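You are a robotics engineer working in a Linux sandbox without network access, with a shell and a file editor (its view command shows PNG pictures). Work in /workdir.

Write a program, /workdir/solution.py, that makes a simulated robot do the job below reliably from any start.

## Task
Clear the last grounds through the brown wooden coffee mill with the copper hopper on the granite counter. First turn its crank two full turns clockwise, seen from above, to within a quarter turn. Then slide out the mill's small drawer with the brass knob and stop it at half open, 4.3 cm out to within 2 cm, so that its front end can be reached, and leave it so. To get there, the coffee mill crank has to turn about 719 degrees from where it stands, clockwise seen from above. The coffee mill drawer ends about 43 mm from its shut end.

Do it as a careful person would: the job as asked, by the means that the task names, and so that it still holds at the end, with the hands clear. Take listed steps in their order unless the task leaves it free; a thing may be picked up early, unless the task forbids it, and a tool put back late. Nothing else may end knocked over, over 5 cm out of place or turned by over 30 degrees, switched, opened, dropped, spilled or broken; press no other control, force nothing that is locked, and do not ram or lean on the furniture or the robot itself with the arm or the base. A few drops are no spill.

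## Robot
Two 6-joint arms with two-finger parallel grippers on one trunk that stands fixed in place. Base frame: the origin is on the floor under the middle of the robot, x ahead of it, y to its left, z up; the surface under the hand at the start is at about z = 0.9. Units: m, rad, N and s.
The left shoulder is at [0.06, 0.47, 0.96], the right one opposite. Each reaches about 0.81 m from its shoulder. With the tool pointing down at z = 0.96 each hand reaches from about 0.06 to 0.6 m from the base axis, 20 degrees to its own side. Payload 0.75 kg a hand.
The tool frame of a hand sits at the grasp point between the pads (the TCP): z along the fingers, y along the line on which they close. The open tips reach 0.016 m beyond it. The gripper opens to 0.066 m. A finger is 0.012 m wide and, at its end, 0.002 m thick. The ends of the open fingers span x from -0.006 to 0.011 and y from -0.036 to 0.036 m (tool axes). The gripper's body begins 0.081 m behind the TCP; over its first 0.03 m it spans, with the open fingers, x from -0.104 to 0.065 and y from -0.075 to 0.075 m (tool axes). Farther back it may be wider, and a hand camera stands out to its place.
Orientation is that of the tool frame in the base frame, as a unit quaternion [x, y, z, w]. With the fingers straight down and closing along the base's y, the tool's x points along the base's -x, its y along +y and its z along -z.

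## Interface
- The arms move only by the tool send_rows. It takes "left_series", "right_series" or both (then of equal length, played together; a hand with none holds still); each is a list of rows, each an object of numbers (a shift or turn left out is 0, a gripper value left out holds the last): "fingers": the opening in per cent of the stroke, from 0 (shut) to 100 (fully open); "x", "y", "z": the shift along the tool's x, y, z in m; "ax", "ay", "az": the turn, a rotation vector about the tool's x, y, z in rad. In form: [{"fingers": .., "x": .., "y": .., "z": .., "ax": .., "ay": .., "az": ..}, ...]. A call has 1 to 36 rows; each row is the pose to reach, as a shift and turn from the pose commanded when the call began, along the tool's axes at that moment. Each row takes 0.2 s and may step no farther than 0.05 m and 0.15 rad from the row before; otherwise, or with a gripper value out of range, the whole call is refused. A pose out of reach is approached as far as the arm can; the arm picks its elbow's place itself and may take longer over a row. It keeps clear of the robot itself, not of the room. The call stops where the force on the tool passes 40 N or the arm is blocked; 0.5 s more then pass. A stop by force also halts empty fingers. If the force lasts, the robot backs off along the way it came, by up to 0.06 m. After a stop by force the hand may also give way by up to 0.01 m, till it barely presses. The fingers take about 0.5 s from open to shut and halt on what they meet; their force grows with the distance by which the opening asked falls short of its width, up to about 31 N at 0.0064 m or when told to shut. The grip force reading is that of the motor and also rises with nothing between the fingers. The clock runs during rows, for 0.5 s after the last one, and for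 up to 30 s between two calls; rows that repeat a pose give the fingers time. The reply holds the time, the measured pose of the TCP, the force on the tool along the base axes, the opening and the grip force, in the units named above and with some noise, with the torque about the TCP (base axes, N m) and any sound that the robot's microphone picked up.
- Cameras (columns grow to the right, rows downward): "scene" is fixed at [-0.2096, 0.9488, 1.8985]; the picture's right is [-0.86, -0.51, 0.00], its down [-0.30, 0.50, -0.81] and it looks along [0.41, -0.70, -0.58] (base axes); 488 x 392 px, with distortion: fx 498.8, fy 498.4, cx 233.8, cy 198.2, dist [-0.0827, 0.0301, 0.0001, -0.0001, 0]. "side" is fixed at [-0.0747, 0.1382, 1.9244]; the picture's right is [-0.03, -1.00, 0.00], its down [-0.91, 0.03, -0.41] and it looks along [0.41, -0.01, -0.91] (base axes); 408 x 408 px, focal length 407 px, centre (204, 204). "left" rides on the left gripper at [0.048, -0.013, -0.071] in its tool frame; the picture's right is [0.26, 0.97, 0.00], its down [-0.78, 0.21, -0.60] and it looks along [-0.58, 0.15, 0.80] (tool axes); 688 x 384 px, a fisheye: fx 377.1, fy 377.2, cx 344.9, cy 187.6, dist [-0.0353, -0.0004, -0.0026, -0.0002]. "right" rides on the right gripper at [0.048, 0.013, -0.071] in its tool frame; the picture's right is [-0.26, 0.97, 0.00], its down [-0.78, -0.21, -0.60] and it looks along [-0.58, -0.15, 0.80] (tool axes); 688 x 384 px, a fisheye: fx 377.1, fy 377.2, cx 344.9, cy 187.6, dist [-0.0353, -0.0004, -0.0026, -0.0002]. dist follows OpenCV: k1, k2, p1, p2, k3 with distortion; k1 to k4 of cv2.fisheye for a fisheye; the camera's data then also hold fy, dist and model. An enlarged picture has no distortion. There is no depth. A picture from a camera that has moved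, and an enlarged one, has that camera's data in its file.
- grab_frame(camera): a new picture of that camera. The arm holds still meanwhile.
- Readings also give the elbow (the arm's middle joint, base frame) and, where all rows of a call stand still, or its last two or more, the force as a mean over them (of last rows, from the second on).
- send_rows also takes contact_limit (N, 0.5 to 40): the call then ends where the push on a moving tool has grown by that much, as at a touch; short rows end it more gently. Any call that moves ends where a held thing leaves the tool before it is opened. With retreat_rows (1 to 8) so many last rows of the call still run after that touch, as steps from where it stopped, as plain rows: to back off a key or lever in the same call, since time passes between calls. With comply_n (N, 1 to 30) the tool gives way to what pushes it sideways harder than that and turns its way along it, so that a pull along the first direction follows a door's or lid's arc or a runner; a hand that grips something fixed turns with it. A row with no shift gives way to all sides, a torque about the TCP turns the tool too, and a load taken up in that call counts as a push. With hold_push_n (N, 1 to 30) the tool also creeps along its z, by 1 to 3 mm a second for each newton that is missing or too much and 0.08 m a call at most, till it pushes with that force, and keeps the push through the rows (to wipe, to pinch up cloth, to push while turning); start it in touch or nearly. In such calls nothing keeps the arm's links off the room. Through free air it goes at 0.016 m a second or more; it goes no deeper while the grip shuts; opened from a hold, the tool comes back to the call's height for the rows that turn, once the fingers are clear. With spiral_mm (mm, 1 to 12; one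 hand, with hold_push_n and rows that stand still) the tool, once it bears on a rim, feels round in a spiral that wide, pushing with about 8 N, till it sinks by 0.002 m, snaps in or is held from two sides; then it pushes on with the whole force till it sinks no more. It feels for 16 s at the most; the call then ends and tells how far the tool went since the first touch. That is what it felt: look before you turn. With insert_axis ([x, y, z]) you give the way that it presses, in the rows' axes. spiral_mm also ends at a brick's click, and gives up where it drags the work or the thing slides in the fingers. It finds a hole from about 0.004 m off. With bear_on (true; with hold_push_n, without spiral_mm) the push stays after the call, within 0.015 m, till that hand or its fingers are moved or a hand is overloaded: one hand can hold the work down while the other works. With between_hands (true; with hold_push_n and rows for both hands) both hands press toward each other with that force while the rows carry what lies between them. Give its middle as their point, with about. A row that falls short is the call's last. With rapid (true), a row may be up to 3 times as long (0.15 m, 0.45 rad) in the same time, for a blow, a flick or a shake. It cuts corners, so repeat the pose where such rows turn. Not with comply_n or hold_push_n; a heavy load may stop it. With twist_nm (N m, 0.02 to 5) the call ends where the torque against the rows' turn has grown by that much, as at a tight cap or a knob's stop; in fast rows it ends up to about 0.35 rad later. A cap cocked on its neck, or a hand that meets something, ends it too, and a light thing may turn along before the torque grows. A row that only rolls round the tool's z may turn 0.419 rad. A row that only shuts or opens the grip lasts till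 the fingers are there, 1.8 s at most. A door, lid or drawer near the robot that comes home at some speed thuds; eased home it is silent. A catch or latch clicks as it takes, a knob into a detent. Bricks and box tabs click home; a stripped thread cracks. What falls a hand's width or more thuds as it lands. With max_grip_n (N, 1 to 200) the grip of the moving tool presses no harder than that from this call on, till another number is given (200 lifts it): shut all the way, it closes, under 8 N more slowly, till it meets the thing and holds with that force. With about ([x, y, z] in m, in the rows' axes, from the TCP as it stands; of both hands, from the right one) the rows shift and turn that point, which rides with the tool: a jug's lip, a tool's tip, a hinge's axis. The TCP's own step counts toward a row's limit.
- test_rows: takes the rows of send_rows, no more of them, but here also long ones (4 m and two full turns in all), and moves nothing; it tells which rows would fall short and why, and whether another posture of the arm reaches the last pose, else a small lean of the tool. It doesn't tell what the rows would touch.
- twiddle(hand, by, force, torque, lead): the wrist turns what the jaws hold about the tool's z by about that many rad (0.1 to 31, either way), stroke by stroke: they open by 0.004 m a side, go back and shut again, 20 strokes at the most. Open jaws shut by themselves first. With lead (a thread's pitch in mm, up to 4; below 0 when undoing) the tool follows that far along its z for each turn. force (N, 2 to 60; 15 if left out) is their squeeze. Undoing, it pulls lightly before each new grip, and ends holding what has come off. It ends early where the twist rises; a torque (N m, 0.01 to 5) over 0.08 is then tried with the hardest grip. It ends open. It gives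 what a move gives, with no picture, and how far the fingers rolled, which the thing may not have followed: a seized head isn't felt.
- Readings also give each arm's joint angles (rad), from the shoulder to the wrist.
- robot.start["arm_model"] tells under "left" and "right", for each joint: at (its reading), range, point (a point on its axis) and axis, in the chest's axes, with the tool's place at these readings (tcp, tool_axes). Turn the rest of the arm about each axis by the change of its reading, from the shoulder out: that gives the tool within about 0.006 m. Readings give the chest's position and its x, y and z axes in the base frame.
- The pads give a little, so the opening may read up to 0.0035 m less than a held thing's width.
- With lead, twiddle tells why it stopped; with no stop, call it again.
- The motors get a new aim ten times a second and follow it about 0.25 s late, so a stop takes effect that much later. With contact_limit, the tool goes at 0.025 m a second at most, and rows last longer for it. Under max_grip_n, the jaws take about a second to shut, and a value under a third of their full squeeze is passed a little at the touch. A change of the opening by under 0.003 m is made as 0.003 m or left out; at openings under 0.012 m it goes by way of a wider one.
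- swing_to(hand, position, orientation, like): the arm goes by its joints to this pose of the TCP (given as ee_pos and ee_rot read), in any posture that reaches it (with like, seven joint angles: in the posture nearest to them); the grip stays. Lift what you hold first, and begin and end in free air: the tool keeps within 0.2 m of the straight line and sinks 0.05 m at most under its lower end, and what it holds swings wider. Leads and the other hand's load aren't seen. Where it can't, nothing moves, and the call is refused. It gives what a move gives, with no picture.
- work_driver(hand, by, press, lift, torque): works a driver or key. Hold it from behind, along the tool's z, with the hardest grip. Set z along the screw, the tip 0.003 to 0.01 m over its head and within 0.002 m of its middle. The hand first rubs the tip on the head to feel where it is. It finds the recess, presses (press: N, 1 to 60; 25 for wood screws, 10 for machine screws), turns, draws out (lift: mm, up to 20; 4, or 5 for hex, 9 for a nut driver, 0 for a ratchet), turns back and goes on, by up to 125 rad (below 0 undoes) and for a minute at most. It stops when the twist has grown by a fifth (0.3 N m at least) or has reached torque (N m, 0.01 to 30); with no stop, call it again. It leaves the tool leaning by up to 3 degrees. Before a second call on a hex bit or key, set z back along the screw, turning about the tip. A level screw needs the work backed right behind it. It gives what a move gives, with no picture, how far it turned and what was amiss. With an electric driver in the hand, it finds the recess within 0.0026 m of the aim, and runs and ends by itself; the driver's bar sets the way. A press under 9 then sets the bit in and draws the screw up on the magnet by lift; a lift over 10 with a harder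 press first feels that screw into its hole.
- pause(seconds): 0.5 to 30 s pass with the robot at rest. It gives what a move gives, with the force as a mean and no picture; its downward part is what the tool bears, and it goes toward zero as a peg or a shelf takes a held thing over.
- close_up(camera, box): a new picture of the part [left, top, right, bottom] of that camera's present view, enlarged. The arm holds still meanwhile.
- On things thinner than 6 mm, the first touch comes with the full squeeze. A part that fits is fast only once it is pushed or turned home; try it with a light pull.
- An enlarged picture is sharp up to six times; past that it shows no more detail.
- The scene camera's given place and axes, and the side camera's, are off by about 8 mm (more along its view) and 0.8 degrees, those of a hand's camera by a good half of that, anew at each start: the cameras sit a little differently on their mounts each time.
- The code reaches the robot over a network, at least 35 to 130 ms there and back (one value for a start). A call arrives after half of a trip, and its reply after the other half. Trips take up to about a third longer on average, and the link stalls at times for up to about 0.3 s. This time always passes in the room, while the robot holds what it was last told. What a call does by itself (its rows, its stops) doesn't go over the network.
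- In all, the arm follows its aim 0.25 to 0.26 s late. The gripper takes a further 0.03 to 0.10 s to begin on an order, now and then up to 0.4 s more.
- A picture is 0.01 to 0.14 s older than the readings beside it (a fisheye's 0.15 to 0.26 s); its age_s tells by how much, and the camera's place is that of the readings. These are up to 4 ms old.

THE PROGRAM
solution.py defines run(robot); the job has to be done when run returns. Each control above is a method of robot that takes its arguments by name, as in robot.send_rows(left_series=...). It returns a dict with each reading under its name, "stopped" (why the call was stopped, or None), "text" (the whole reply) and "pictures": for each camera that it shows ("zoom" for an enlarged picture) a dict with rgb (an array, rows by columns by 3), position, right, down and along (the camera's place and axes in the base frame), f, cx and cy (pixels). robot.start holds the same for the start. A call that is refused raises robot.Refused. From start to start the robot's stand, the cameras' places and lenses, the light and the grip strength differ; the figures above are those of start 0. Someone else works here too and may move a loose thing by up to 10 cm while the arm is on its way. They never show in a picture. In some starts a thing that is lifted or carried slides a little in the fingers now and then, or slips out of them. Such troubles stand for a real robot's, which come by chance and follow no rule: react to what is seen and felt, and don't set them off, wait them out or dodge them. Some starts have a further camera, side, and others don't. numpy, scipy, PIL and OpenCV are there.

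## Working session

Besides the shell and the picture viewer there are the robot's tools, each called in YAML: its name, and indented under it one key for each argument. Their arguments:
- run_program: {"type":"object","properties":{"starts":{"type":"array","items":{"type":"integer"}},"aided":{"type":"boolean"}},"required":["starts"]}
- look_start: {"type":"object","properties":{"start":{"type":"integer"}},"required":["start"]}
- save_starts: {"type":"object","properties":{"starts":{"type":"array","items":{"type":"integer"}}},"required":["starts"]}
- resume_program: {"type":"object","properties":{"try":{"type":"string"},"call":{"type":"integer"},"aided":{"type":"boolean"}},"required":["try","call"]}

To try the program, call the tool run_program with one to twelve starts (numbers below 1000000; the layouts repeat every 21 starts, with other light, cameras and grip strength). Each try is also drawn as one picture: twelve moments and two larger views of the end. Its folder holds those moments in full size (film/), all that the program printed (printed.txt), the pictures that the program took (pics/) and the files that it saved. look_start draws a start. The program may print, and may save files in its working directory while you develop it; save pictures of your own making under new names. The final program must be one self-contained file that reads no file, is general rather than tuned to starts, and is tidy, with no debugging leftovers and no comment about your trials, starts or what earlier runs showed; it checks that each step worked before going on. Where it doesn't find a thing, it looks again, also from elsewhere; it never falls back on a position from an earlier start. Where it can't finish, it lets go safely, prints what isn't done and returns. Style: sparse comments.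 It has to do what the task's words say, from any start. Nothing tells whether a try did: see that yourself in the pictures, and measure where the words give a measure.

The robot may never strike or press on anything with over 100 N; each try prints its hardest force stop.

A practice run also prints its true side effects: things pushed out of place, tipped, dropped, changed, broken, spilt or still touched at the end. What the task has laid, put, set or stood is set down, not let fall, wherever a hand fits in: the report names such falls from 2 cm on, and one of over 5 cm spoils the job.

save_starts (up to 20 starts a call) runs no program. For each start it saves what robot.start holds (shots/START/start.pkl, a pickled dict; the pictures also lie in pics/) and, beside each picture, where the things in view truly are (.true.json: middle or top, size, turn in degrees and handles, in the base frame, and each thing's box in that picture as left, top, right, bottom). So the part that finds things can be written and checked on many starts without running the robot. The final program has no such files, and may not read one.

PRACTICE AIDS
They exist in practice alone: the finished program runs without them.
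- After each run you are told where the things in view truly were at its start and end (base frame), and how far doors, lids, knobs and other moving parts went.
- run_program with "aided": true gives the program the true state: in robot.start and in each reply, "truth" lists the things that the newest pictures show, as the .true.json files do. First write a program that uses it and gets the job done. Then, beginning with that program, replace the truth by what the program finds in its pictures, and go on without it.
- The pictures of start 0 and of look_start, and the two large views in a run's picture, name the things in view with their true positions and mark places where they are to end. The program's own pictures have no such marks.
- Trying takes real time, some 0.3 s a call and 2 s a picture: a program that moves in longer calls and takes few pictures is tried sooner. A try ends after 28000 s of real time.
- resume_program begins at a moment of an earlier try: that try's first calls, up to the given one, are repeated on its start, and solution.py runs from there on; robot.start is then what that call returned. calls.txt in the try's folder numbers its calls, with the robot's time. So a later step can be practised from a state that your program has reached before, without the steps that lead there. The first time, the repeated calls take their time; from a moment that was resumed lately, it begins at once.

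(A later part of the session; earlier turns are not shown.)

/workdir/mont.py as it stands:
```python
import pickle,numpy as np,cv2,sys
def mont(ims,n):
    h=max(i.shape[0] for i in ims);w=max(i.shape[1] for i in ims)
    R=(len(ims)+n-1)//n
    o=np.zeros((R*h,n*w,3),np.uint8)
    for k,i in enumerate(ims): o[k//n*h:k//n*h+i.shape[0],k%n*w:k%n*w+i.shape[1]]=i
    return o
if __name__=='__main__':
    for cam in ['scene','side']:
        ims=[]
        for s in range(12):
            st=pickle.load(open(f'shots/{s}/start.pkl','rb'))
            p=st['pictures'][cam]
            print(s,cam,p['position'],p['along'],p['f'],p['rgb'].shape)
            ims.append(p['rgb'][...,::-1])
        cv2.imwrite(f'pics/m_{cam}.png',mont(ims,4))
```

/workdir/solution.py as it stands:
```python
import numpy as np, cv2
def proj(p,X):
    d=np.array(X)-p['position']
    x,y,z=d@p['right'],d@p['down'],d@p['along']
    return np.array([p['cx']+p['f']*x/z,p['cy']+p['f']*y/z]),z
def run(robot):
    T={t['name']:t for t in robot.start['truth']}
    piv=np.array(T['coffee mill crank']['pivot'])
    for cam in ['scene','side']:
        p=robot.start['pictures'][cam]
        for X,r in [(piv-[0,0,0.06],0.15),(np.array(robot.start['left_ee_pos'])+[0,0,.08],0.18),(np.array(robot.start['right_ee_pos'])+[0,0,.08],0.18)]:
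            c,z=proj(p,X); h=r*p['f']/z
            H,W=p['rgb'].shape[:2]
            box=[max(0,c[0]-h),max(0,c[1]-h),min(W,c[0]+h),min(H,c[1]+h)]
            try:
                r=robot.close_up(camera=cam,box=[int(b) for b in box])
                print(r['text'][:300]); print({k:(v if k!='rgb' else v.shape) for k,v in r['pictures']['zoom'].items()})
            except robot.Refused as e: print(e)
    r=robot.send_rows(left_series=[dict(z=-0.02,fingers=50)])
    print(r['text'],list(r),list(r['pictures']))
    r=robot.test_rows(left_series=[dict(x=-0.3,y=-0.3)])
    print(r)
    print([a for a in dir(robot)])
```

View /workdir/pics/a.png

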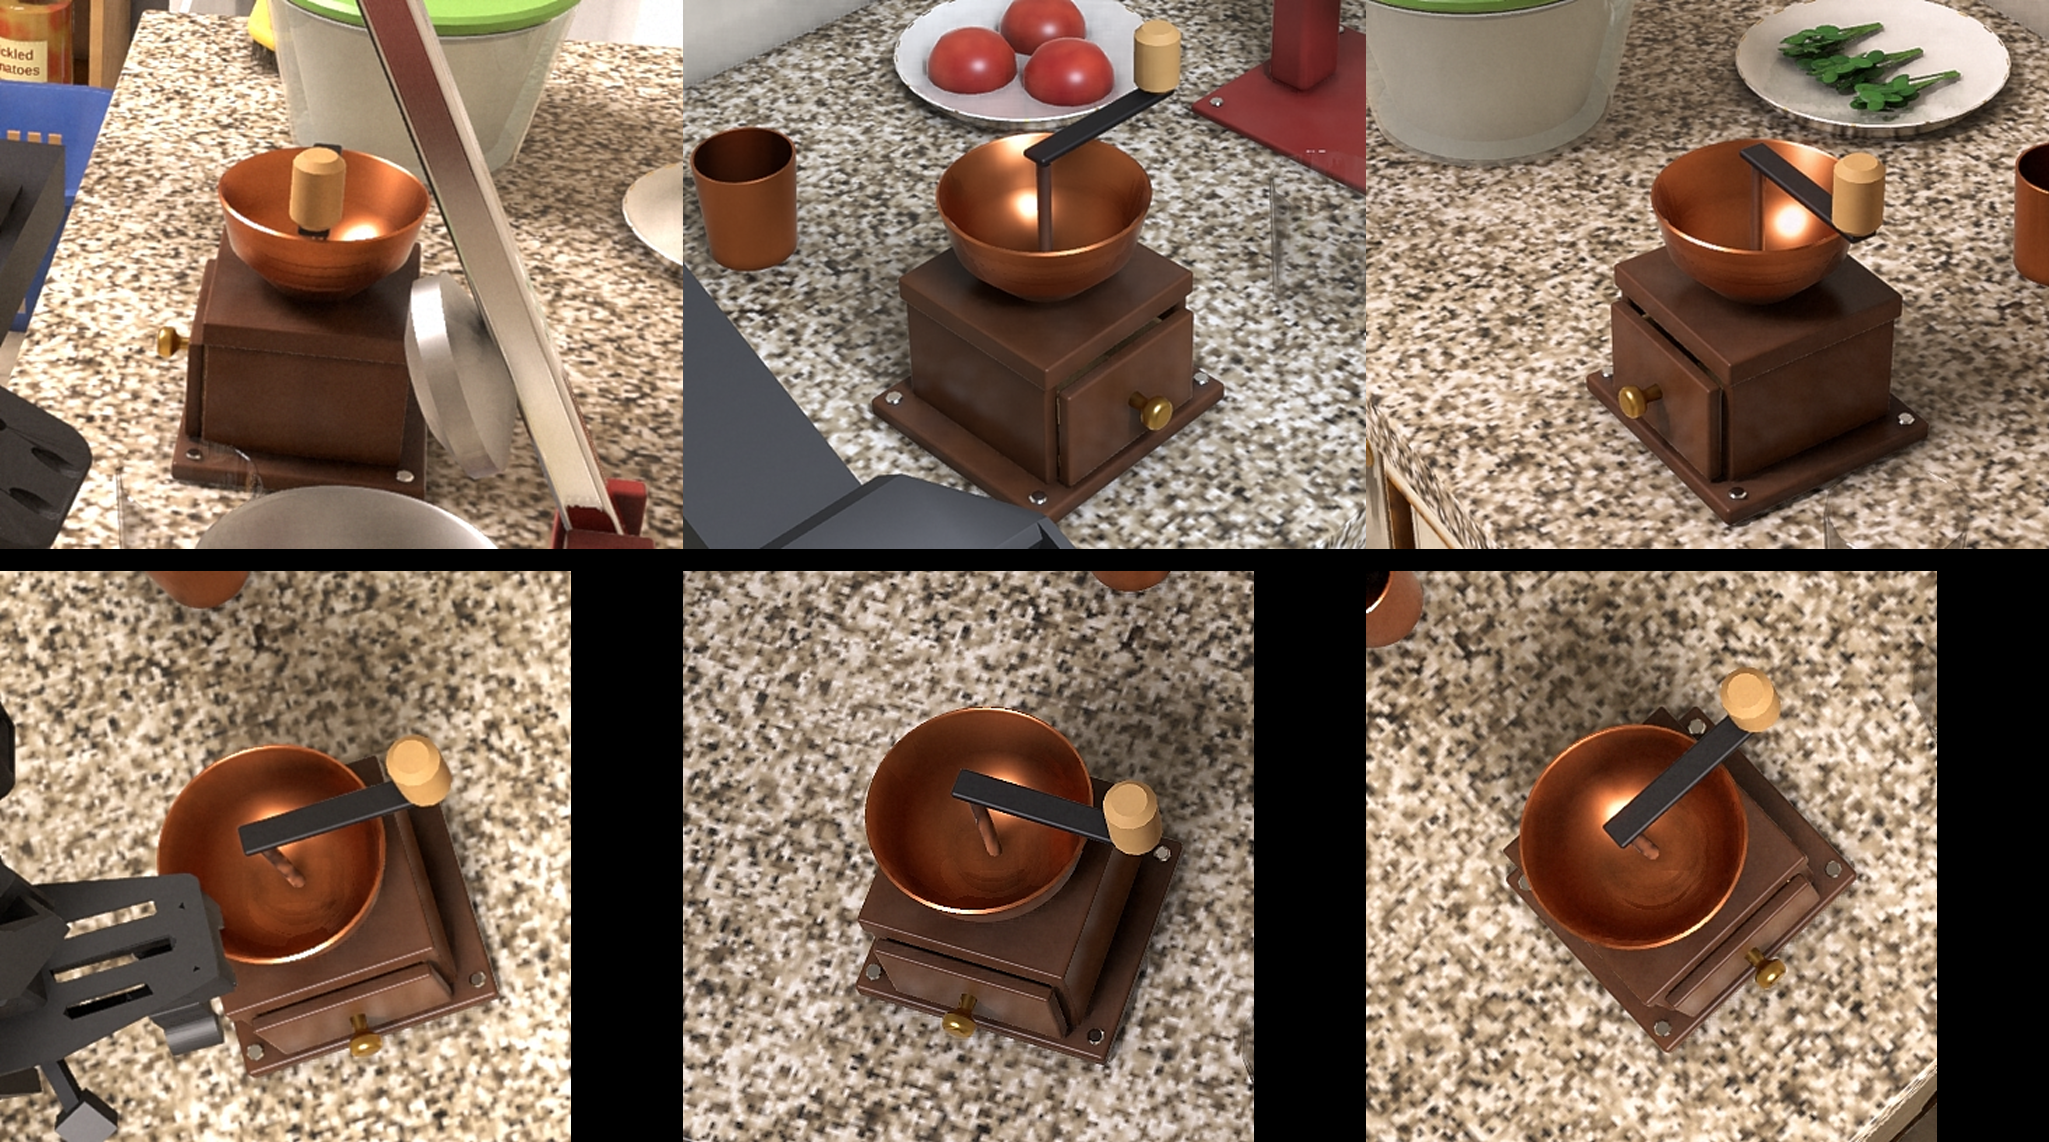

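View /workdir/pics/b.png

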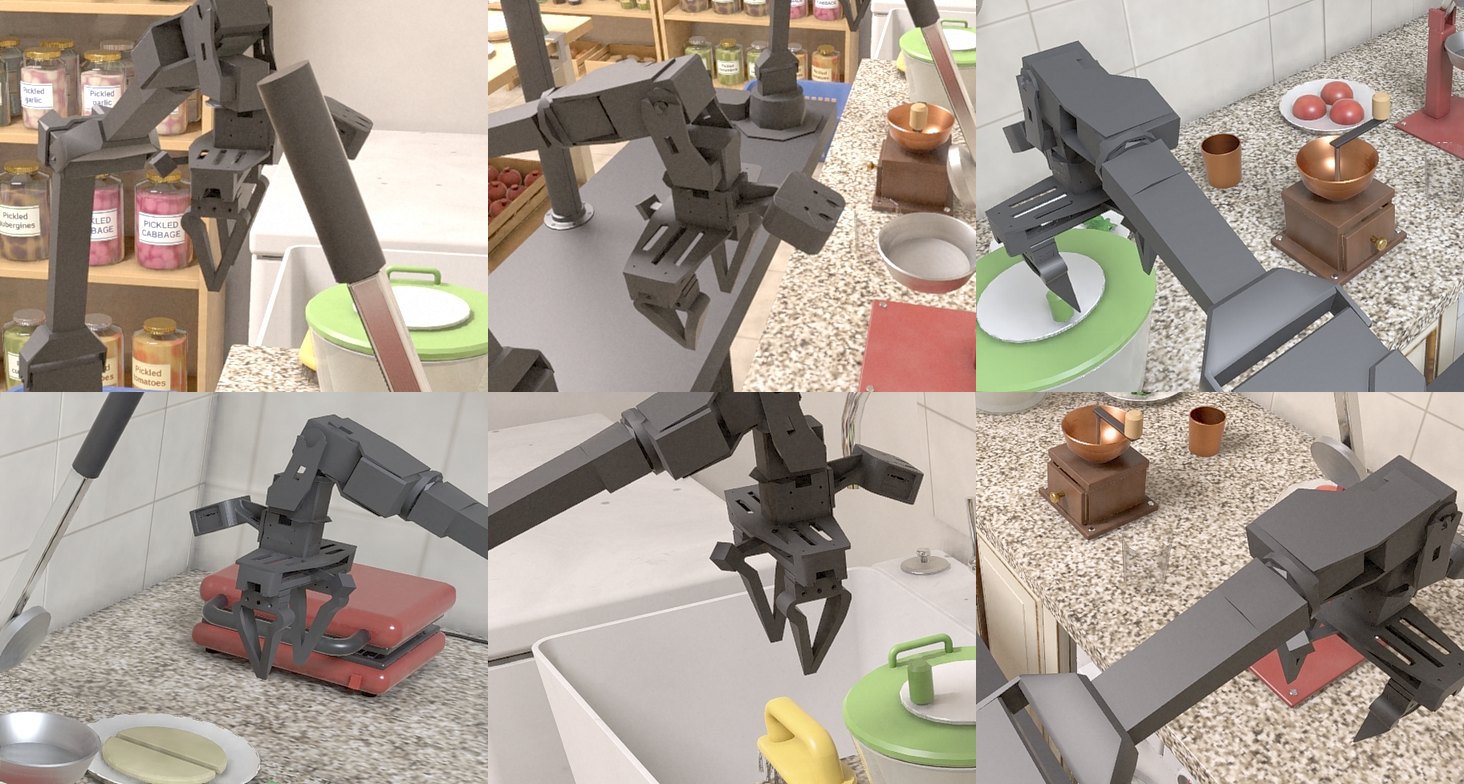

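```bash
mkdir -p /workdir/dev && cd /workdir && cat > dev/base.py <<'E'
import numpy as np, cv2, pickle
from scipy.spatial.transform import Rotation as Rot
np.set_printoptions(precision=4,suppress=True,linewidth=200)
UP=np.array([0,0,1.])
def tool_axes(yaw,pitch):
    z=np.array([np.cos(yaw)*np.cos(pitch),np.sin(yaw)*np.cos(pitch),-np.sin(pitch)])
    y=np.array([-np.sin(yaw),np.cos(yaw),0])
    return np.column_stack([np.cross(y,z),y,z])
class Arm:
    def __init__(s,robot,side):
        s.robot=robot;s.side=side;s.take(robot.start);s.cp=s.p.copy();s.cR=s.R.copy();s.log=[]
    def take(s,r):
        s.r=r;s.p=np.array(r[s.side+'_ee_pos']);s.R=Rot.from_quat(r[s.side+'_ee_rot']).as_matrix();s.open=r[s.side+'_opening'];s.F=np.array(r[s.side+'_wrist_force'])
    def show(s,tag=''):
        r=s.r
        print(tag,'t',r['time_s'],'p',s.p,'err',np.round((s.p-s.cp)*1000,1),'rot',np.round(np.degrees(Rot.from_matrix(s.cR.T@s.R).as_rotvec()),1),'F',s.F,'T',r[s.side+'_wrist_torque'],'op',s.open,r[s.side+'_grasp_force'],'q',r[s.side+'_joint angles'],r['stopped'],{k:v for k,v in r.items() if ' ' in k and not any(w in k for w in('joint','chest'))}, r.get('sound',''))
    def send(s,poses,fingers=None,**kw):
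        for i in range(0,len(poses),36):
            rows=[]
            for p,R in poses[i:i+36]:
                d=s.cR.T@(p-s.cp);a=Rot.from_matrix(s.cR.T@R).as_rotvec()
                row=dict(zip(['x','y','z','ax','ay','az'],map(float,[*d,*a])))
                if fingers is not None: row['fingers']=fingers
                rows.append(row)
            s.take(s.robot.send_rows(**{s.side+'_series':rows},**kw))
            s.cp,s.cR=p.copy(),R.copy()
            if s.r['stopped']:
                print('STOP',s.r['text']); s.cp,s.cR=s.p.copy(),s.R.copy(); return False
        return True
    def move(s,p,R=None,fingers=None,step=0.025,turn=0.1,**kw):
        R=s.cR if R is None else R
        a=Rot.from_matrix(s.cR.T@R).as_rotvec()
        n=int(max(1,np.ceil(np.linalg.norm(p-s.cp)/step),np.ceil(np.linalg.norm(a)/turn)))
        return s.send([(s.cp+(p-s.cp)*k/n,s.cR@Rot.from_rotvec(a*k/n).as_matrix()) for k in range(1,n+1)],fingers,**kw)
    def grip(s,f,n=3,**kw): return s.send([(s.cp,s.cR)]*n,f,**kw)
    def pic(s,tag):
        r=s.robot.grab_frame(camera=s.side);s.log.append((tag,r['pictures'][s.side],s.p,s.R,s.r));return r['pictures'][s.side]
    def zoom(s,cam,X,rad,tag=''):
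        p=s.robot.start['pictures'][cam]
        d=np.array(X)-p['position'];x,y,z=d@p['right'],d@p['down'],d@p['along']
        c=np.array([p['cx']+p['f']*x/z,p['cy']+p['f']*y/z]);h=rad*p['f']/z
        H,W=p['rgb'].shape[:2]
        r=s.robot.close_up(camera=cam,box=[int(b) for b in [max(0,c[0]-h),max(0,c[1]-h),min(W,c[0]+h),min(H,c[1]+h)]])
        s.log.append((tag+cam,r['pictures']['zoom'],s.p,s.R,s.r))
def truth(r): return {t['name']:t for t in r['truth']}
E
cat > dev/e1.py <<'E'
def run(robot):
    T=truth(robot.start);c=T['coffee mill crank'];d=T['coffee mill drawer']
    piv=np.array(c['pivot']);h=np.array(c['handles'][0]);sh=np.array([.06,.47,.96])
    A=Arm(robot,'left')
    for cam in('scene','side'): A.zoom(cam,piv-[0,0,.065],.13,'start')
    pitch=np.radians(40)
    def R_at(p): return tool_axes(np.arctan2(p[1]-sh[1],p[0]-sh[0]),pitch)
    R=R_at(h);g=h+[0,0,.006]
    fwd=np.cross(R[:,1],UP)
    A.move(g-0.12*fwd+[0,0,.1],R);A.show('pre');A.pic('a')
    A.move(g-0.09*fwd+[0,0,.04],R);A.show('pre');A.pic('b')
    A.move(g-0.045*fwd+[0,0,.02],R,step=.01);A.show('pre');A.pic('c')
    A.move(g+(A.cp-A.p),R,step=.01);A.show('at');A.pic('d')
    for cam in('scene','side'): A.zoom(cam,h,.13,'at')
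    A.grip(0);A.show('grip');A.pic('e')
    a0=np.arctan2(*(h-piv)[1::-1]);z=A.cp[2]
    for k in range(16):
        P=[np.array([piv[0]+.088*np.cos(a),piv[1]+.088*np.sin(a),z]) for a in a0-np.pi/4*(k+np.arange(1,7)/6)]
        ok=A.send([(p,R_at(p)) for p in P]);A.show(f'k{k}')
        if k<8:
            A.pic(f'k{k}');A.zoom('scene',piv,.17,f'k{k}')
        print('   now',truth(A.r).get('coffee mill crank',{}).get('now'))
        if not ok or A.open<0.01:break
    A.grip(100);A.show('open');A.pic('f')
    A.move(A.cp-0.06*A.cR[:,2]+[0,0,.04]);A.show('back')
    pickle.dump(A.log,open('log.pkl','wb'))
E
cat dev/base.py dev/e1.py > solution.py
```

```text
(no output)
```

run_program:
  starts: [5]
  aided: true

```text
start 5: the program ran to its end; ended at 28 s after 41 calls; force stops 0; side effects: none; picture: runs/004_start5/film.png
truly, at the start (base frame, m): coffee mill crank middle [0.45, 0.046, 1.089], turned to 1.0 degrees (shut 0.0, open 360.0); coffee mill drawer middle [0.418, 0.119, 0.938], slid to 0.0 (shut 0.0, open 0.085); herb spinner crank middle [0.465, 0.522, 1.053], turned to -0.0 degrees (shut 0.0, open 360.0); herb spinner lid middle [0.474, 0.524, 1.039], turned to -0.0 degrees (shut 0.0, open 100.0); herb spinner basket middle [0.474, 0.523, 0.955], turned to -0.0 degrees (shut 0.0, open 360.0); herb spinner middle [0.474, 0.523, 0.965], turned -177.0 degrees; green sponge middle [0.378, -0.605, 0.915]; pomegranate press lever middle [0.509, -0.257, 1.25], turned to -0.0 degrees (shut 0.0, open 65.0); scrubbing brush middle [0.364, 0.69, 0.942], turned -87.0 degrees; herb qutab middle [0.568, -0.59, 0.911]; qutab plate middle [0.57, -0.624, 0.909], turned -177.0 degrees; herb qutab middle [0.571, -0.657, 0.911]; tumble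 dryer program dial middle [0.327, -0.312, 0.776], turned to -0.0 degrees (shut 0.0, open 315.0)
truly, at the end (base frame, m): coffee mill crank middle [0.52, 0.132, 1.089], turned to 264.3 degrees (shut 0.0, open 360.0); coffee mill drawer middle [0.418, 0.119, 0.938], slid to 0.0 (shut 0.0, open 0.085); coffee bean cup middle [0.695, 0.155, 0.935], turned -177.0 degrees; green sponge middle [0.378, -0.605, 0.915]; pomegranate press lever middle [0.509, -0.257, 1.25], turned to -0.0 degrees (shut 0.0, open 65.0); juice glass middle [0.408, -0.072, 0.943], turned -177.0 degrees; herb qutab middle [0.568, -0.59, 0.911]; skimmer middle [0.83, 0.163, 1.397], turned -171.0 degrees; rinsed bunch of coriander middle [0.731, 0.373, 0.915], turned -176.0 degrees; pomegranate half middle [0.698, -0.126, 0.92], turned -87.0 degrees; qutab plate middle [0.57, -0.624, 0.909], turned -177.0 degrees; herb spinner crank middle [0.465, 0.522, 1.053], turned to -0.0 degrees (shut 0.0, open 360.0); pomegranate half middle [0.76, -0.085, 0.92], turned 153.0 degrees; wooden spatula middle [0.823, 0.262, 1.421], turned -177.0 degrees; herb spinner lid middle [0.474, 0.524, 1.039], turned to -0.0 degrees (shut 0.0, open 100.0); herb qutab middle [0.571, -0.657, 0.911]
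truly, parts that move: coffee mill crank turns from 0 (shut) to 360 (open) degrees: 1 at the start, 1 to 264.4 on the way, 264.3 at the end; coffee mill drawer slides from 0 (shut) to 85 (open) mm: 0 at the start, 0 to 0 on the way, 0 at the end; herb spinner crank turns from 0 (shut) to 360 (open) degrees: -0 at the start, -0 to -0 on the way, -0 at the end; herb spinner lid turns from 0 (shut) to 100 (open) degrees: -0 at the start, -0 to -0 on the way, -0 at the end; herb spinner basket turns from 0 (shut) to 360 (open) degrees: -0 at the start, -0 to -0 on the way, -0 at the end; pomegranate press lever turns from 0 (shut) to 65 (open) degrees: -0 at the start, -0 to -0 on the way, -0 at the end; tumble dryer program dial turns from 0 (shut) to 315 (open) degrees: -0 at the start, -0 to -0 on the way, -0 at the end; tumble dryer water tank slides from 0 (shut) to 200 (open) mm: 0 at the start, 0 to 0 on the way, 0 at the end
 -7. ] rot [-0.7  1.2  0.8] F [-14.1  13.1  -3.6] T [-0.28, -0.16, -0.28] op 0.0194 33.1 q [0.564, 0.058, 0.0, 1.593, -0.016, 0.639, -0.003] None {} 
   now 210.1
k5 t 21.3 p [0.5502 0.1469 1.1005] err [15.3 23.9 -7. ] rot [-2.7  1.   0. ] F [-6.6 20.1 -3.5] T [-0.44, 0.02, -0.54] op 0.0177 32.6 q [0.588, 0.265, 0.0, 1.314, -0.023, 0.707, -0.012] None {} 
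   now 246.6
k6 t 23.1 p [0.5601 0.1189 1.1006] err [48.8 59.  -6.9] rot [-6.5  0.8 -2. ] F [ 7.8 32.1 -3.1] T [-0.02, 0.05, -0.73] op 0.0168 33.0 q [0.62, 0.353, 0.0, 1.185, -0.031, 0.742, -0.019] None {} 
   now 264.4
STOP time_s: 24.4
left_ee_pos: [0.5609, 0.1195, 1.1003]
left_ee_rot: [0.289, 0.861, -0.108, 0.405]
left_wrist_force: [1.2, -0.5, 0.0]
left_wrist_torque: [-0.01, -0.32, 0.29]
left_opening: 0.0168
left_grasp_force: 33.2
left_joint angles: [0.618, 0.354, 0.0, 1.187, -0.037, 0.738, -0.014]
left_elbow: [0.1899, 0.3771, 1.2211]
right_ee_pos: [0.3006, -0.4698, 1.1576]
right_ee_rot: [0.001, 1.0, 0.0, -0.003]
right_wrist_force: [1.1, 1.1, 1.6]
right_wrist_torque: [-0.08, 0.08, -0.01]
right_opening: 0.0661
right_grasp_force: 0.1
right_joint angles: [0.002, -0.337, 0.0, 1.587, 0.0, 1.899, 0.002]
right_elbow: [0.0171, -0.4699, 1.263]
left joints allow a turn about the tool's z of: [2.967, -2.967]
chest position: [0.0001, -0.0002, 0.9601]
chest axes: [[1.0, -0.0001, -0.0001], [0.0001, 1.0, 0.0001], [0.0001, -0.0001, 1.0]]
stops so far: 1
stopped in row 3 (left hand): the arm was blocked (hand on something outside); the commanded pose is now the measured one
k7 t 24.4 p [0.5609 0.1195 1.1003] err [0. 0. 0.] rot [0. 0. 0.] F [ 1.2 -0.5  0. ] T [-0.01, -0.32, 0.29] op 0.0168 33.2 q [0.618, 0.354, 0.0, 1.187, -0.037, 0.738, -0.014] stopped in row 3 (left hand): the arm was blocked (hand on something outside); the commanded pose is now the measured one {'stops so far': 1, 'stopped in row 3 (left hand)': 'the arm was blocked (hand on something outside); the commanded pose is now the measured one'} 
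   now 264.4
open t 26.3 p [0.561  0.1197 1.1002] err [ 0.1  0.2 -0.1] rot [0. 0. 0.] F [-7.3  5.7 -4.6] T [-0.29, -0.17, -0.05] op 0.0661 0.1 q [0.618, 0.354, 0.0, 1.187, -0.037, 0.738, -0.014] None {'left_mean force': [-6.99, 5.31, -5.04], 'right_mean force': [0.79, 0.44, 1.47], 'stops so far': 1} 
back t 27.7 p [0.5272 0.1418 1.1635] err [  4.4  -2.9 -15.7] rot [ 0.1  1.7 -0.1] F [-0.2  1.  -8.3] T [-0.26, -0.16, -0.01] op 0.0661 0.1 q [0.623, 0.239, 0.0, 1.127, -0.037, 0.939, -0.014] None {'stops so far': 1}
```

```bash
cd /workdir && head -20 runs/004_start5/printed.txt; cat > showlog.py <<'E'
import pickle,sys,cv2,numpy as np,re
from mont import mont
L=pickle.load(open(sys.argv[1]+'/log.pkl','rb'))
ims=[]
for e in L:
    tag,p=e[:2]
    if re.fullmatch(sys.argv[2],tag):
        i=np.ascontiguousarray(p['rgb'][...,::-1]);i=(255*(i/255.)**0.8).astype(np.uint8);cv2.putText(i,tag,(5,20),0,.7,(0,255,255),2);ims.append(i)
cv2.imwrite(sys.argv[4] if len(sys.argv)>4 else 'pics/a.png',mont(ims,int(sys.argv[3])))
E
python3 showlog.py runs/004_start5 '[a-f]|k[0-5]' 3; python3 showlog.py runs/004_start5 '(at|k).*(scene|side)' 4 pics/b.png
```

```text
pre t 3.8 p [0.3684 0.1243 1.2001] err [-1.8  2.7 -2.9] rot [-0.5  0.7  0.1] F [-4.8  5.8 -4.9] T [0.32, 0.15, 0.01] op 0.0661 0.0 q [0.848, -0.133, 0.0, 1.482, -0.014, 0.934, 0.007] None {} 
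pre t 5.0 p [0.3883 0.0998 1.1476] err [-1.9  0.6  4.6] rot [-0.2 -0.1  0.3] F [-0.9 -2.3  6.9] T [0.29, 0.17, 0.05] op 0.0661 0.0 q [0.848, -0.059, 0.0, 1.587, -0.012, 0.74, 0.007] None {} 
pre t 6.6 p [0.4164 0.0675 1.1185] err [-3.7  1.9 -4.5] rot [-0.2  1.1  0.3] F [-11.4  11.2  -6.3] T [0.28, 0.31, 0.04] op 0.0661 0.0 q [0.848, 0.093, 0.0, 1.491, -0.012, 0.703, 0.007] None {} 
at t 8.4 p [0.452  0.0309 1.1031] err [-1.7  0.8 -4.4] rot [-0.4  0.6  0.4] F [-11.8  13.2  -8.1] T [-0.21, -0.28, 0.04] op 0.0661 0.0 q [0.843, 0.269, 0.0, 1.302, -0.009, 0.709, 0.0] None {} 
grip t 10.1 p [0.4528 0.0301 1.1028] err [-0.9 -0.  -4.7] rot [-0.1  0.6  0.3] F [-9.   8.6 -0.7] T [0.19, -0.02, 0.05] op 0.0229 32.8 q [0.843, 0.274, 0.0, 1.297, -0.003, 0.712, -0.005] None {'left_mean force': [-10.53, 10.68, -2.34], 'right_mean force': [0.8, 0.47, 1.58]} 
k0 t 11.9 p [0.3909 0.0526 1.1023] err [ 4.  -3.1 -5.2] rot [-0.5  0.6  0.9] F [ 12.5 -14.9   9.3] T [0.31, 0.19, -0.32] op 0.022 32.4 q [0.904, 0.075, 0.0, 1.571, -0.017, 0.635, -0.002] None {} 
   now 48.9
k1 t 13.8 p [0.3647 0.1135 1.1015] err [ 5.6 -3.5 -6. ] rot [-0.6  0.3  1.3] F [ 16.8 -16.3   8.4] T [0.19, 0.27, -0.4] op 0.0226 32.9 q [0.869, -0.134, 0.0, 1.82, -0.021, 0.59, -0.007] None {} 
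   now 92.2
k2 t 15.7 p [0.383  0.1716 1.1007] err [ 0.3 -8.5 -6.8] rot [0.3 0.6 1.2] F [ 14.5 -17.5   3.8] T [-0.23, -0.12, -0.25] op 0.0226 33.1 q [0.749, -0.229, 0.0, 1.915, -0.012, 0.593, 0.0] None {} 
   now 131.5
k3 t 17.6 p [0.436  0.2016 1.1009] err [-8.  -6.3 -6.6] rot [1.1 1.2 1. ] F [-15.3   3.4  -7.5] T [-0.28, -0.37, -0.29] op 0.0217 33.1 q [0.618, -0.152, 0.0, 1.833, 0.01, 0.609, -0.012] None {} 
   now 169.8
k4 t 19.4 p [0.5058 0.19   1.1005] err [-1.3  5.7 -7. ] rot [-0.7  1.2  0.8] F [-14.1  13.1  -3.6] T [-0.28, -0.16, -0.28] op 0.0194 33.1 q [0.564, 0.058, 0.0, 1.593, -0.016, 0.639, -0.003] None {} 
   now 210.1
k5 t 21.3 p [0.5502 0.1469 1.1005] err [15.3 23.9 -7. ] rot [-2.7  1.   0. ] F [-6.6 20.1 -3.5] T [-0.44, 0.02, -0.54] op 0.0177 32.6 q [0.588, 0.265, 0.0, 1.314, -0.023, 0.707, -0.012] None {} 
   now 246.6
k6 t 23.1 p [0.5601 0.1189 1.1006] err [48.8 59.  -6.9] rot [-6.5  0.8 -2. ] F [ 7.8 32.1 -3.1] T [-0.02, 0.05, -0.73] op 0.0168 33.0 q [0.62, 0.353, 0.0, 1.185, -0.031, 0.742, -0.019] None {} 
   now 264.4
STOP time_s: 24.4
```

View /workdir/pics/a.png

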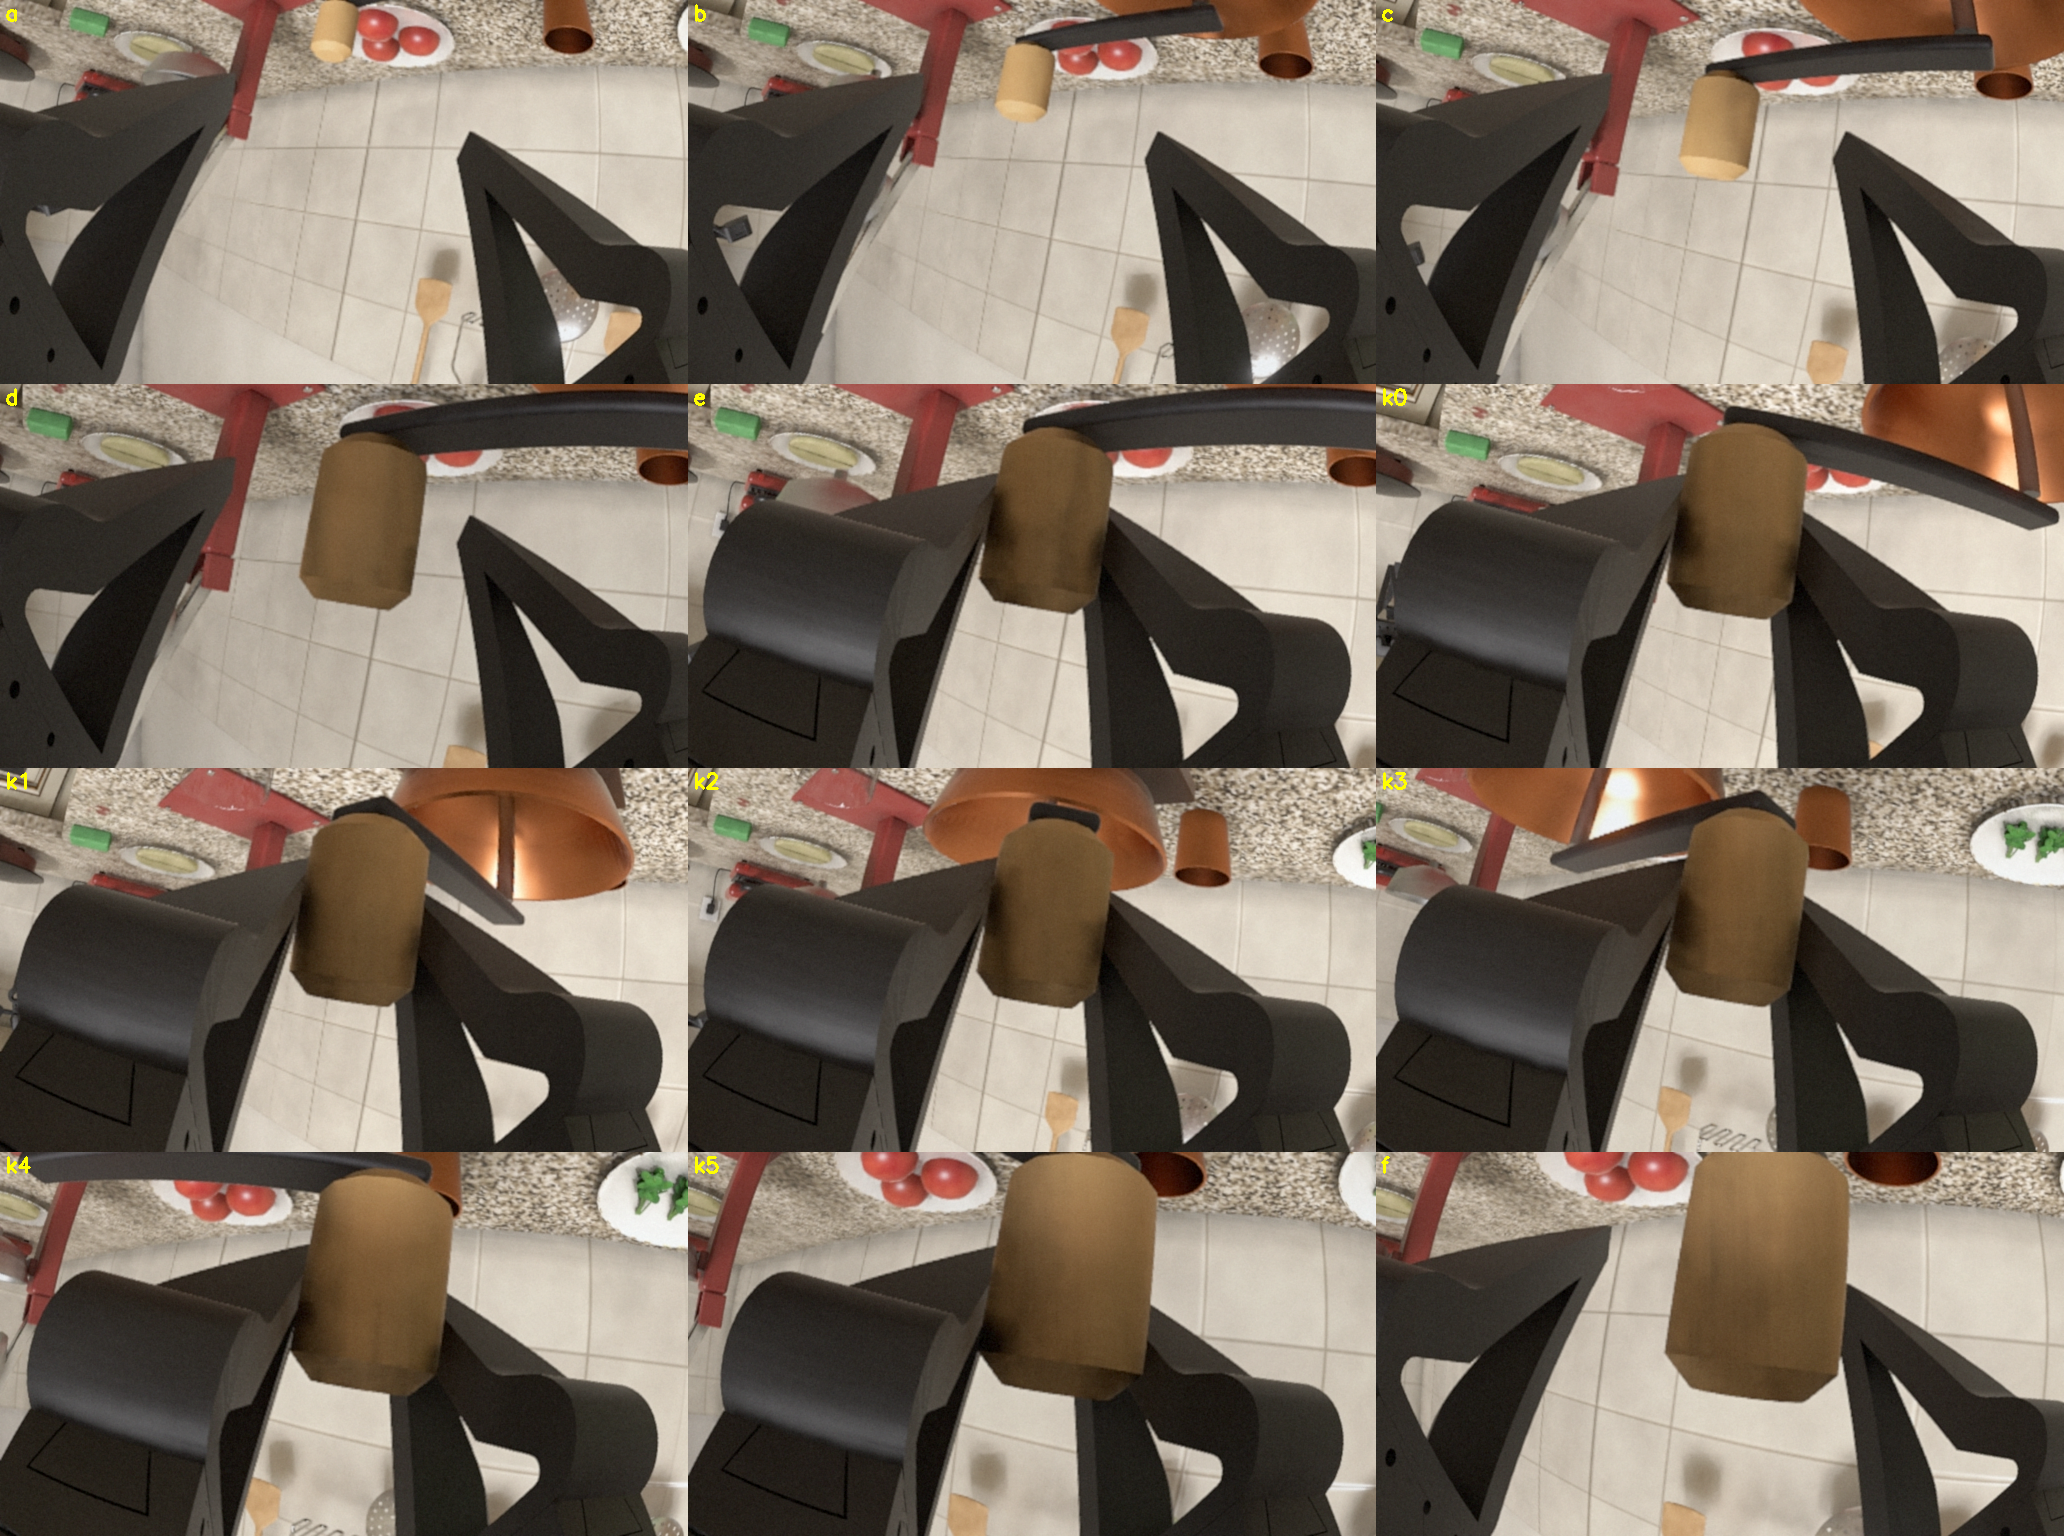

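View /workdir/pics/b.png

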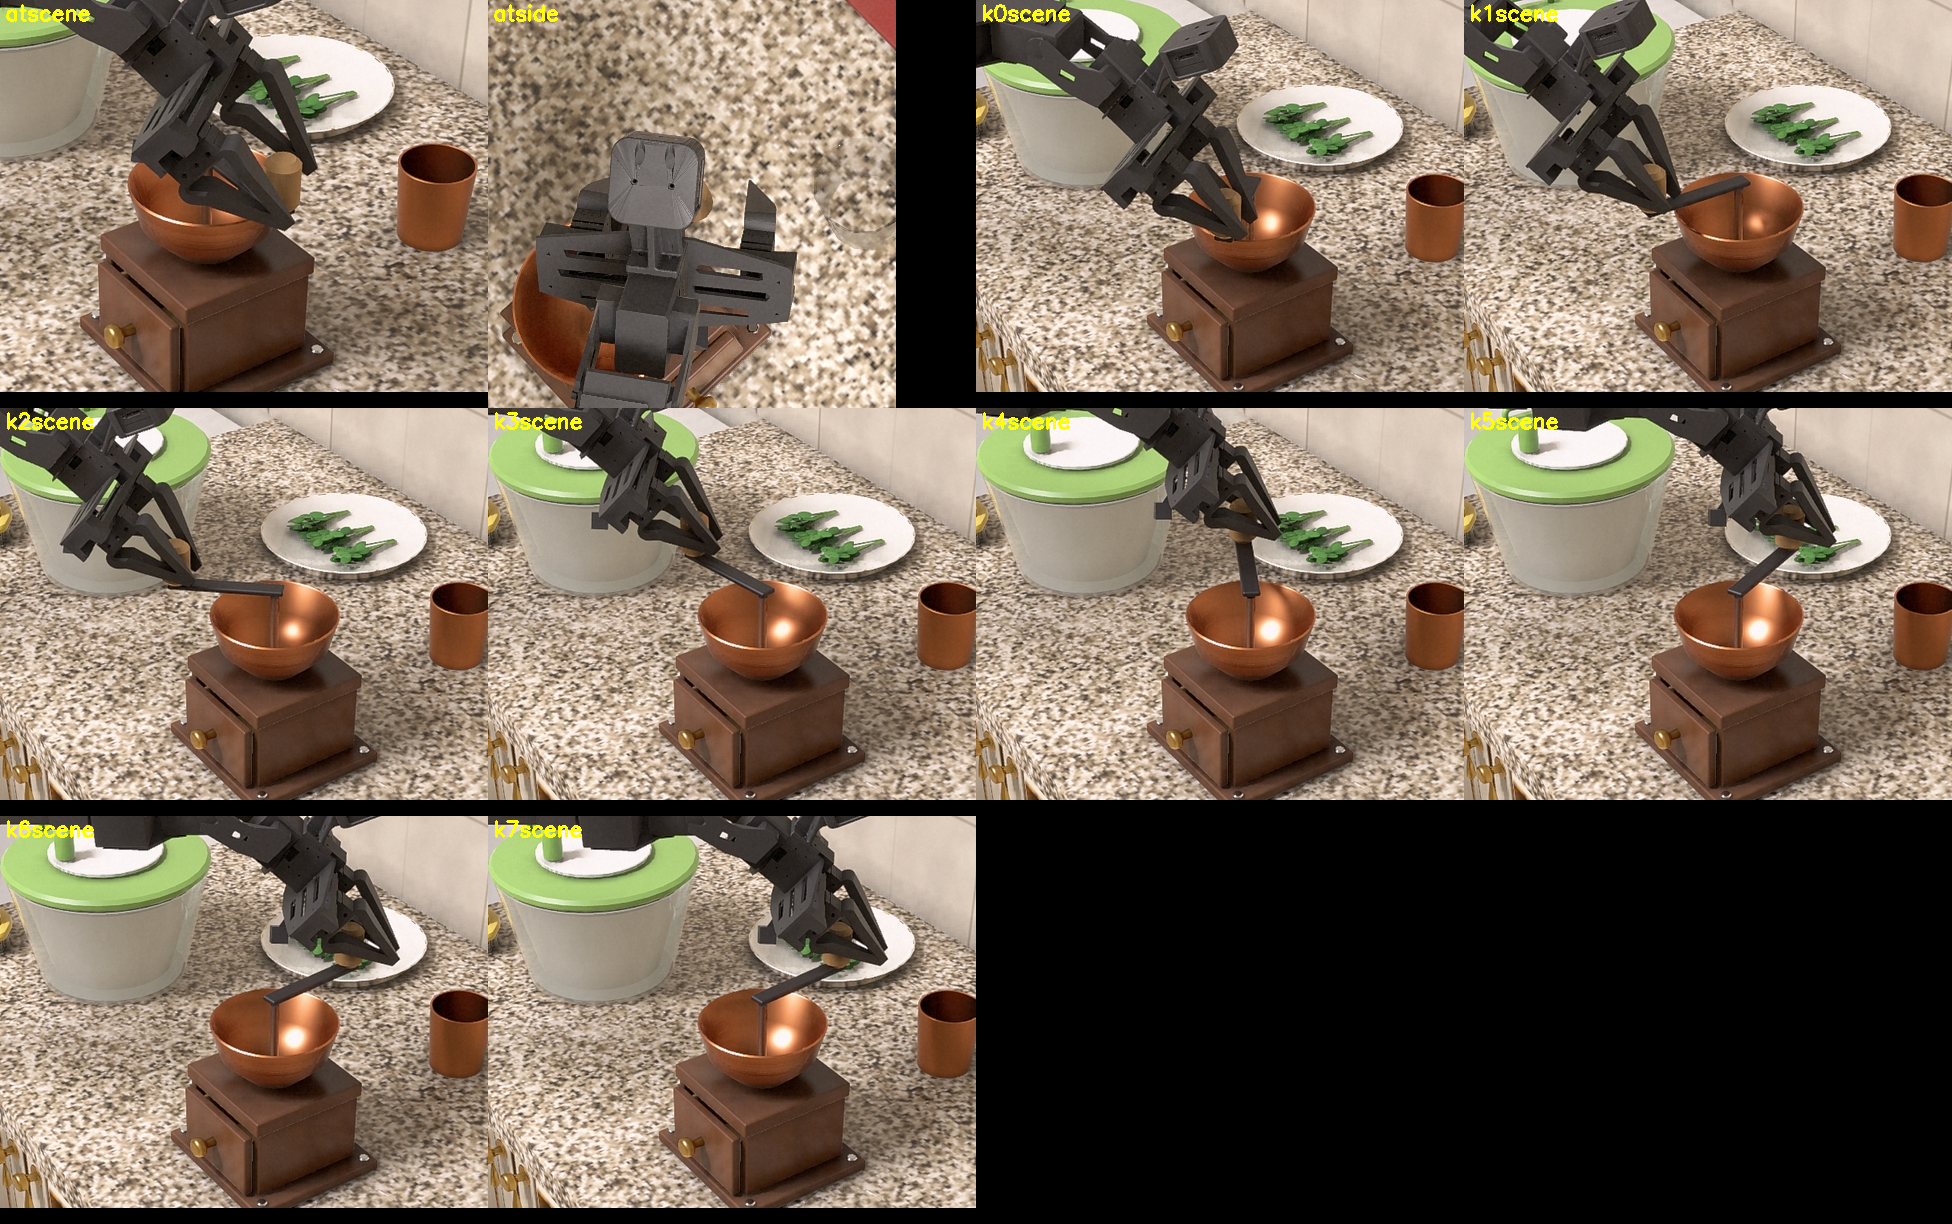

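```bash
cd /workdir && cat >> dev/base.py <<'E'
def settle(A,p,R,n=4,tol=.0015,fingers=None):
    A.move(p+(A.cp-A.p)*0,R,step=.012,fingers=fingers)
    for i in range(n):
        e=p-A.p
        if np.linalg.norm(e)<tol:break
        A.send([(A.cp+e,R)])
    print('   settle',i,np.round((A.p-p)*1000,1))
E
cat > dev/e2.py <<'E'
def run(robot):
    T=truth(robot.start);c=T['coffee mill crank'];d=T['coffee mill drawer']
    piv=np.array(c['pivot']);h=np.array(c['handles'][0]);sh=np.array([.06,.47,.96])
    A=Arm(robot,'left')
    for cam in('scene','side'): A.zoom(cam,piv-[0,0,.065],.14,'start')
    pitch=np.radians(35)
    az=lambda p:np.arctan2(p[1]-sh[1],p[0]-sh[0])
    R=tool_axes(az(piv),np.radians(72));fwd=np.cross(R[:,1],UP)
    A.move(piv-.21*fwd+[0,0,.11],R);A.show('look');A.pic('look')
    sw=np.radians(27)
    R=tool_axes(az(h)+sw,pitch);g=h+[0,0,.004]
    fwd=np.cross(R[:,1],UP)
    A.move(g-0.08*fwd+[0,0,.07],R);A.show('pre');A.pic('a')
    settle(A,g-0.045*fwd+[0,0,.025],R);A.show('pre');A.pic('b')
    for k in range(12):
        h=np.array(truth(A.r)['coffee mill crank']['handles'][0]);g=h+[0,0,.004]
        y0=az(h)+sw
        settle(A,g,tool_axes(y0,pitch));A.show('at');A.pic(f'k{k}')
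        A.grip(0,2);A.show('grip')
        a0=np.arctan2(*(h-piv)[1::-1]);z=A.cp[2];p0=A.p.copy()
        P=[]
        for a in np.radians(np.linspace(0,60,9)[1:]):
            Q=Rot.from_rotvec([0,0,-a]).as_matrix();p=p0+Q@(h-piv)-(h-piv);p[2]=z
            P.append((p,tool_axes(y0-a,pitch)))
        ok=A.send(P);A.show(f'k{k}')
        c=truth(A.r)['coffee mill crank'];print('   now',c['now'],'knob-tcp',np.round((c['handles'][0]-A.p)*1000))
        if k%2:A.zoom('scene',piv,.17,f'k{k}')
        A.grip(80,1)
        if not ok:break
    A.move(A.cp-0.05*A.cR[:,2]+[0,0,.05],fingers=100);A.show('back')
    u=np.array(d['axis']);u/=np.linalg.norm(u);b=np.array(d['handles'][0])
    R=tool_axes(np.arctan2(-u[1],-u[0]),np.radians(35))
    A.move(b+.09*u+[0,0,.22],R);A.show('over');A.pic('d0')
    settle(A,b+.09*u+[0,0,.04],R);A.show('front');A.pic('d1')
    settle(A,b+.04*u+[0,0,.01],R);A.show('front');A.pic('d2')
    settle(A,b+.002*u,R);A.show('at');A.pic('d3')
    for cam in('scene','side'): A.zoom(cam,b,.14,'d3')
    A.grip(0,2);A.show('grip');A.pic('d4')
    A.move(A.cp+.043*u,step=.005);A.show('pull');A.pic('d5');print(truth(A.r)['coffee mill drawer'])
    A.grip(100,2)
    A.move(A.cp+.04*u+[0,0,.01],step=.01);A.show('back');A.pic('d6')
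    A.move(A.cp+[0,0.1,.2]);A.show('back')
    for cam in('scene','side'): A.zoom(cam,piv-[0,0,.065],.16,'end')
    pickle.dump(A.log,open('log.pkl','wb'))
E
cat dev/base.py dev/e2.py > solution.py
```

```text
(no output)
```

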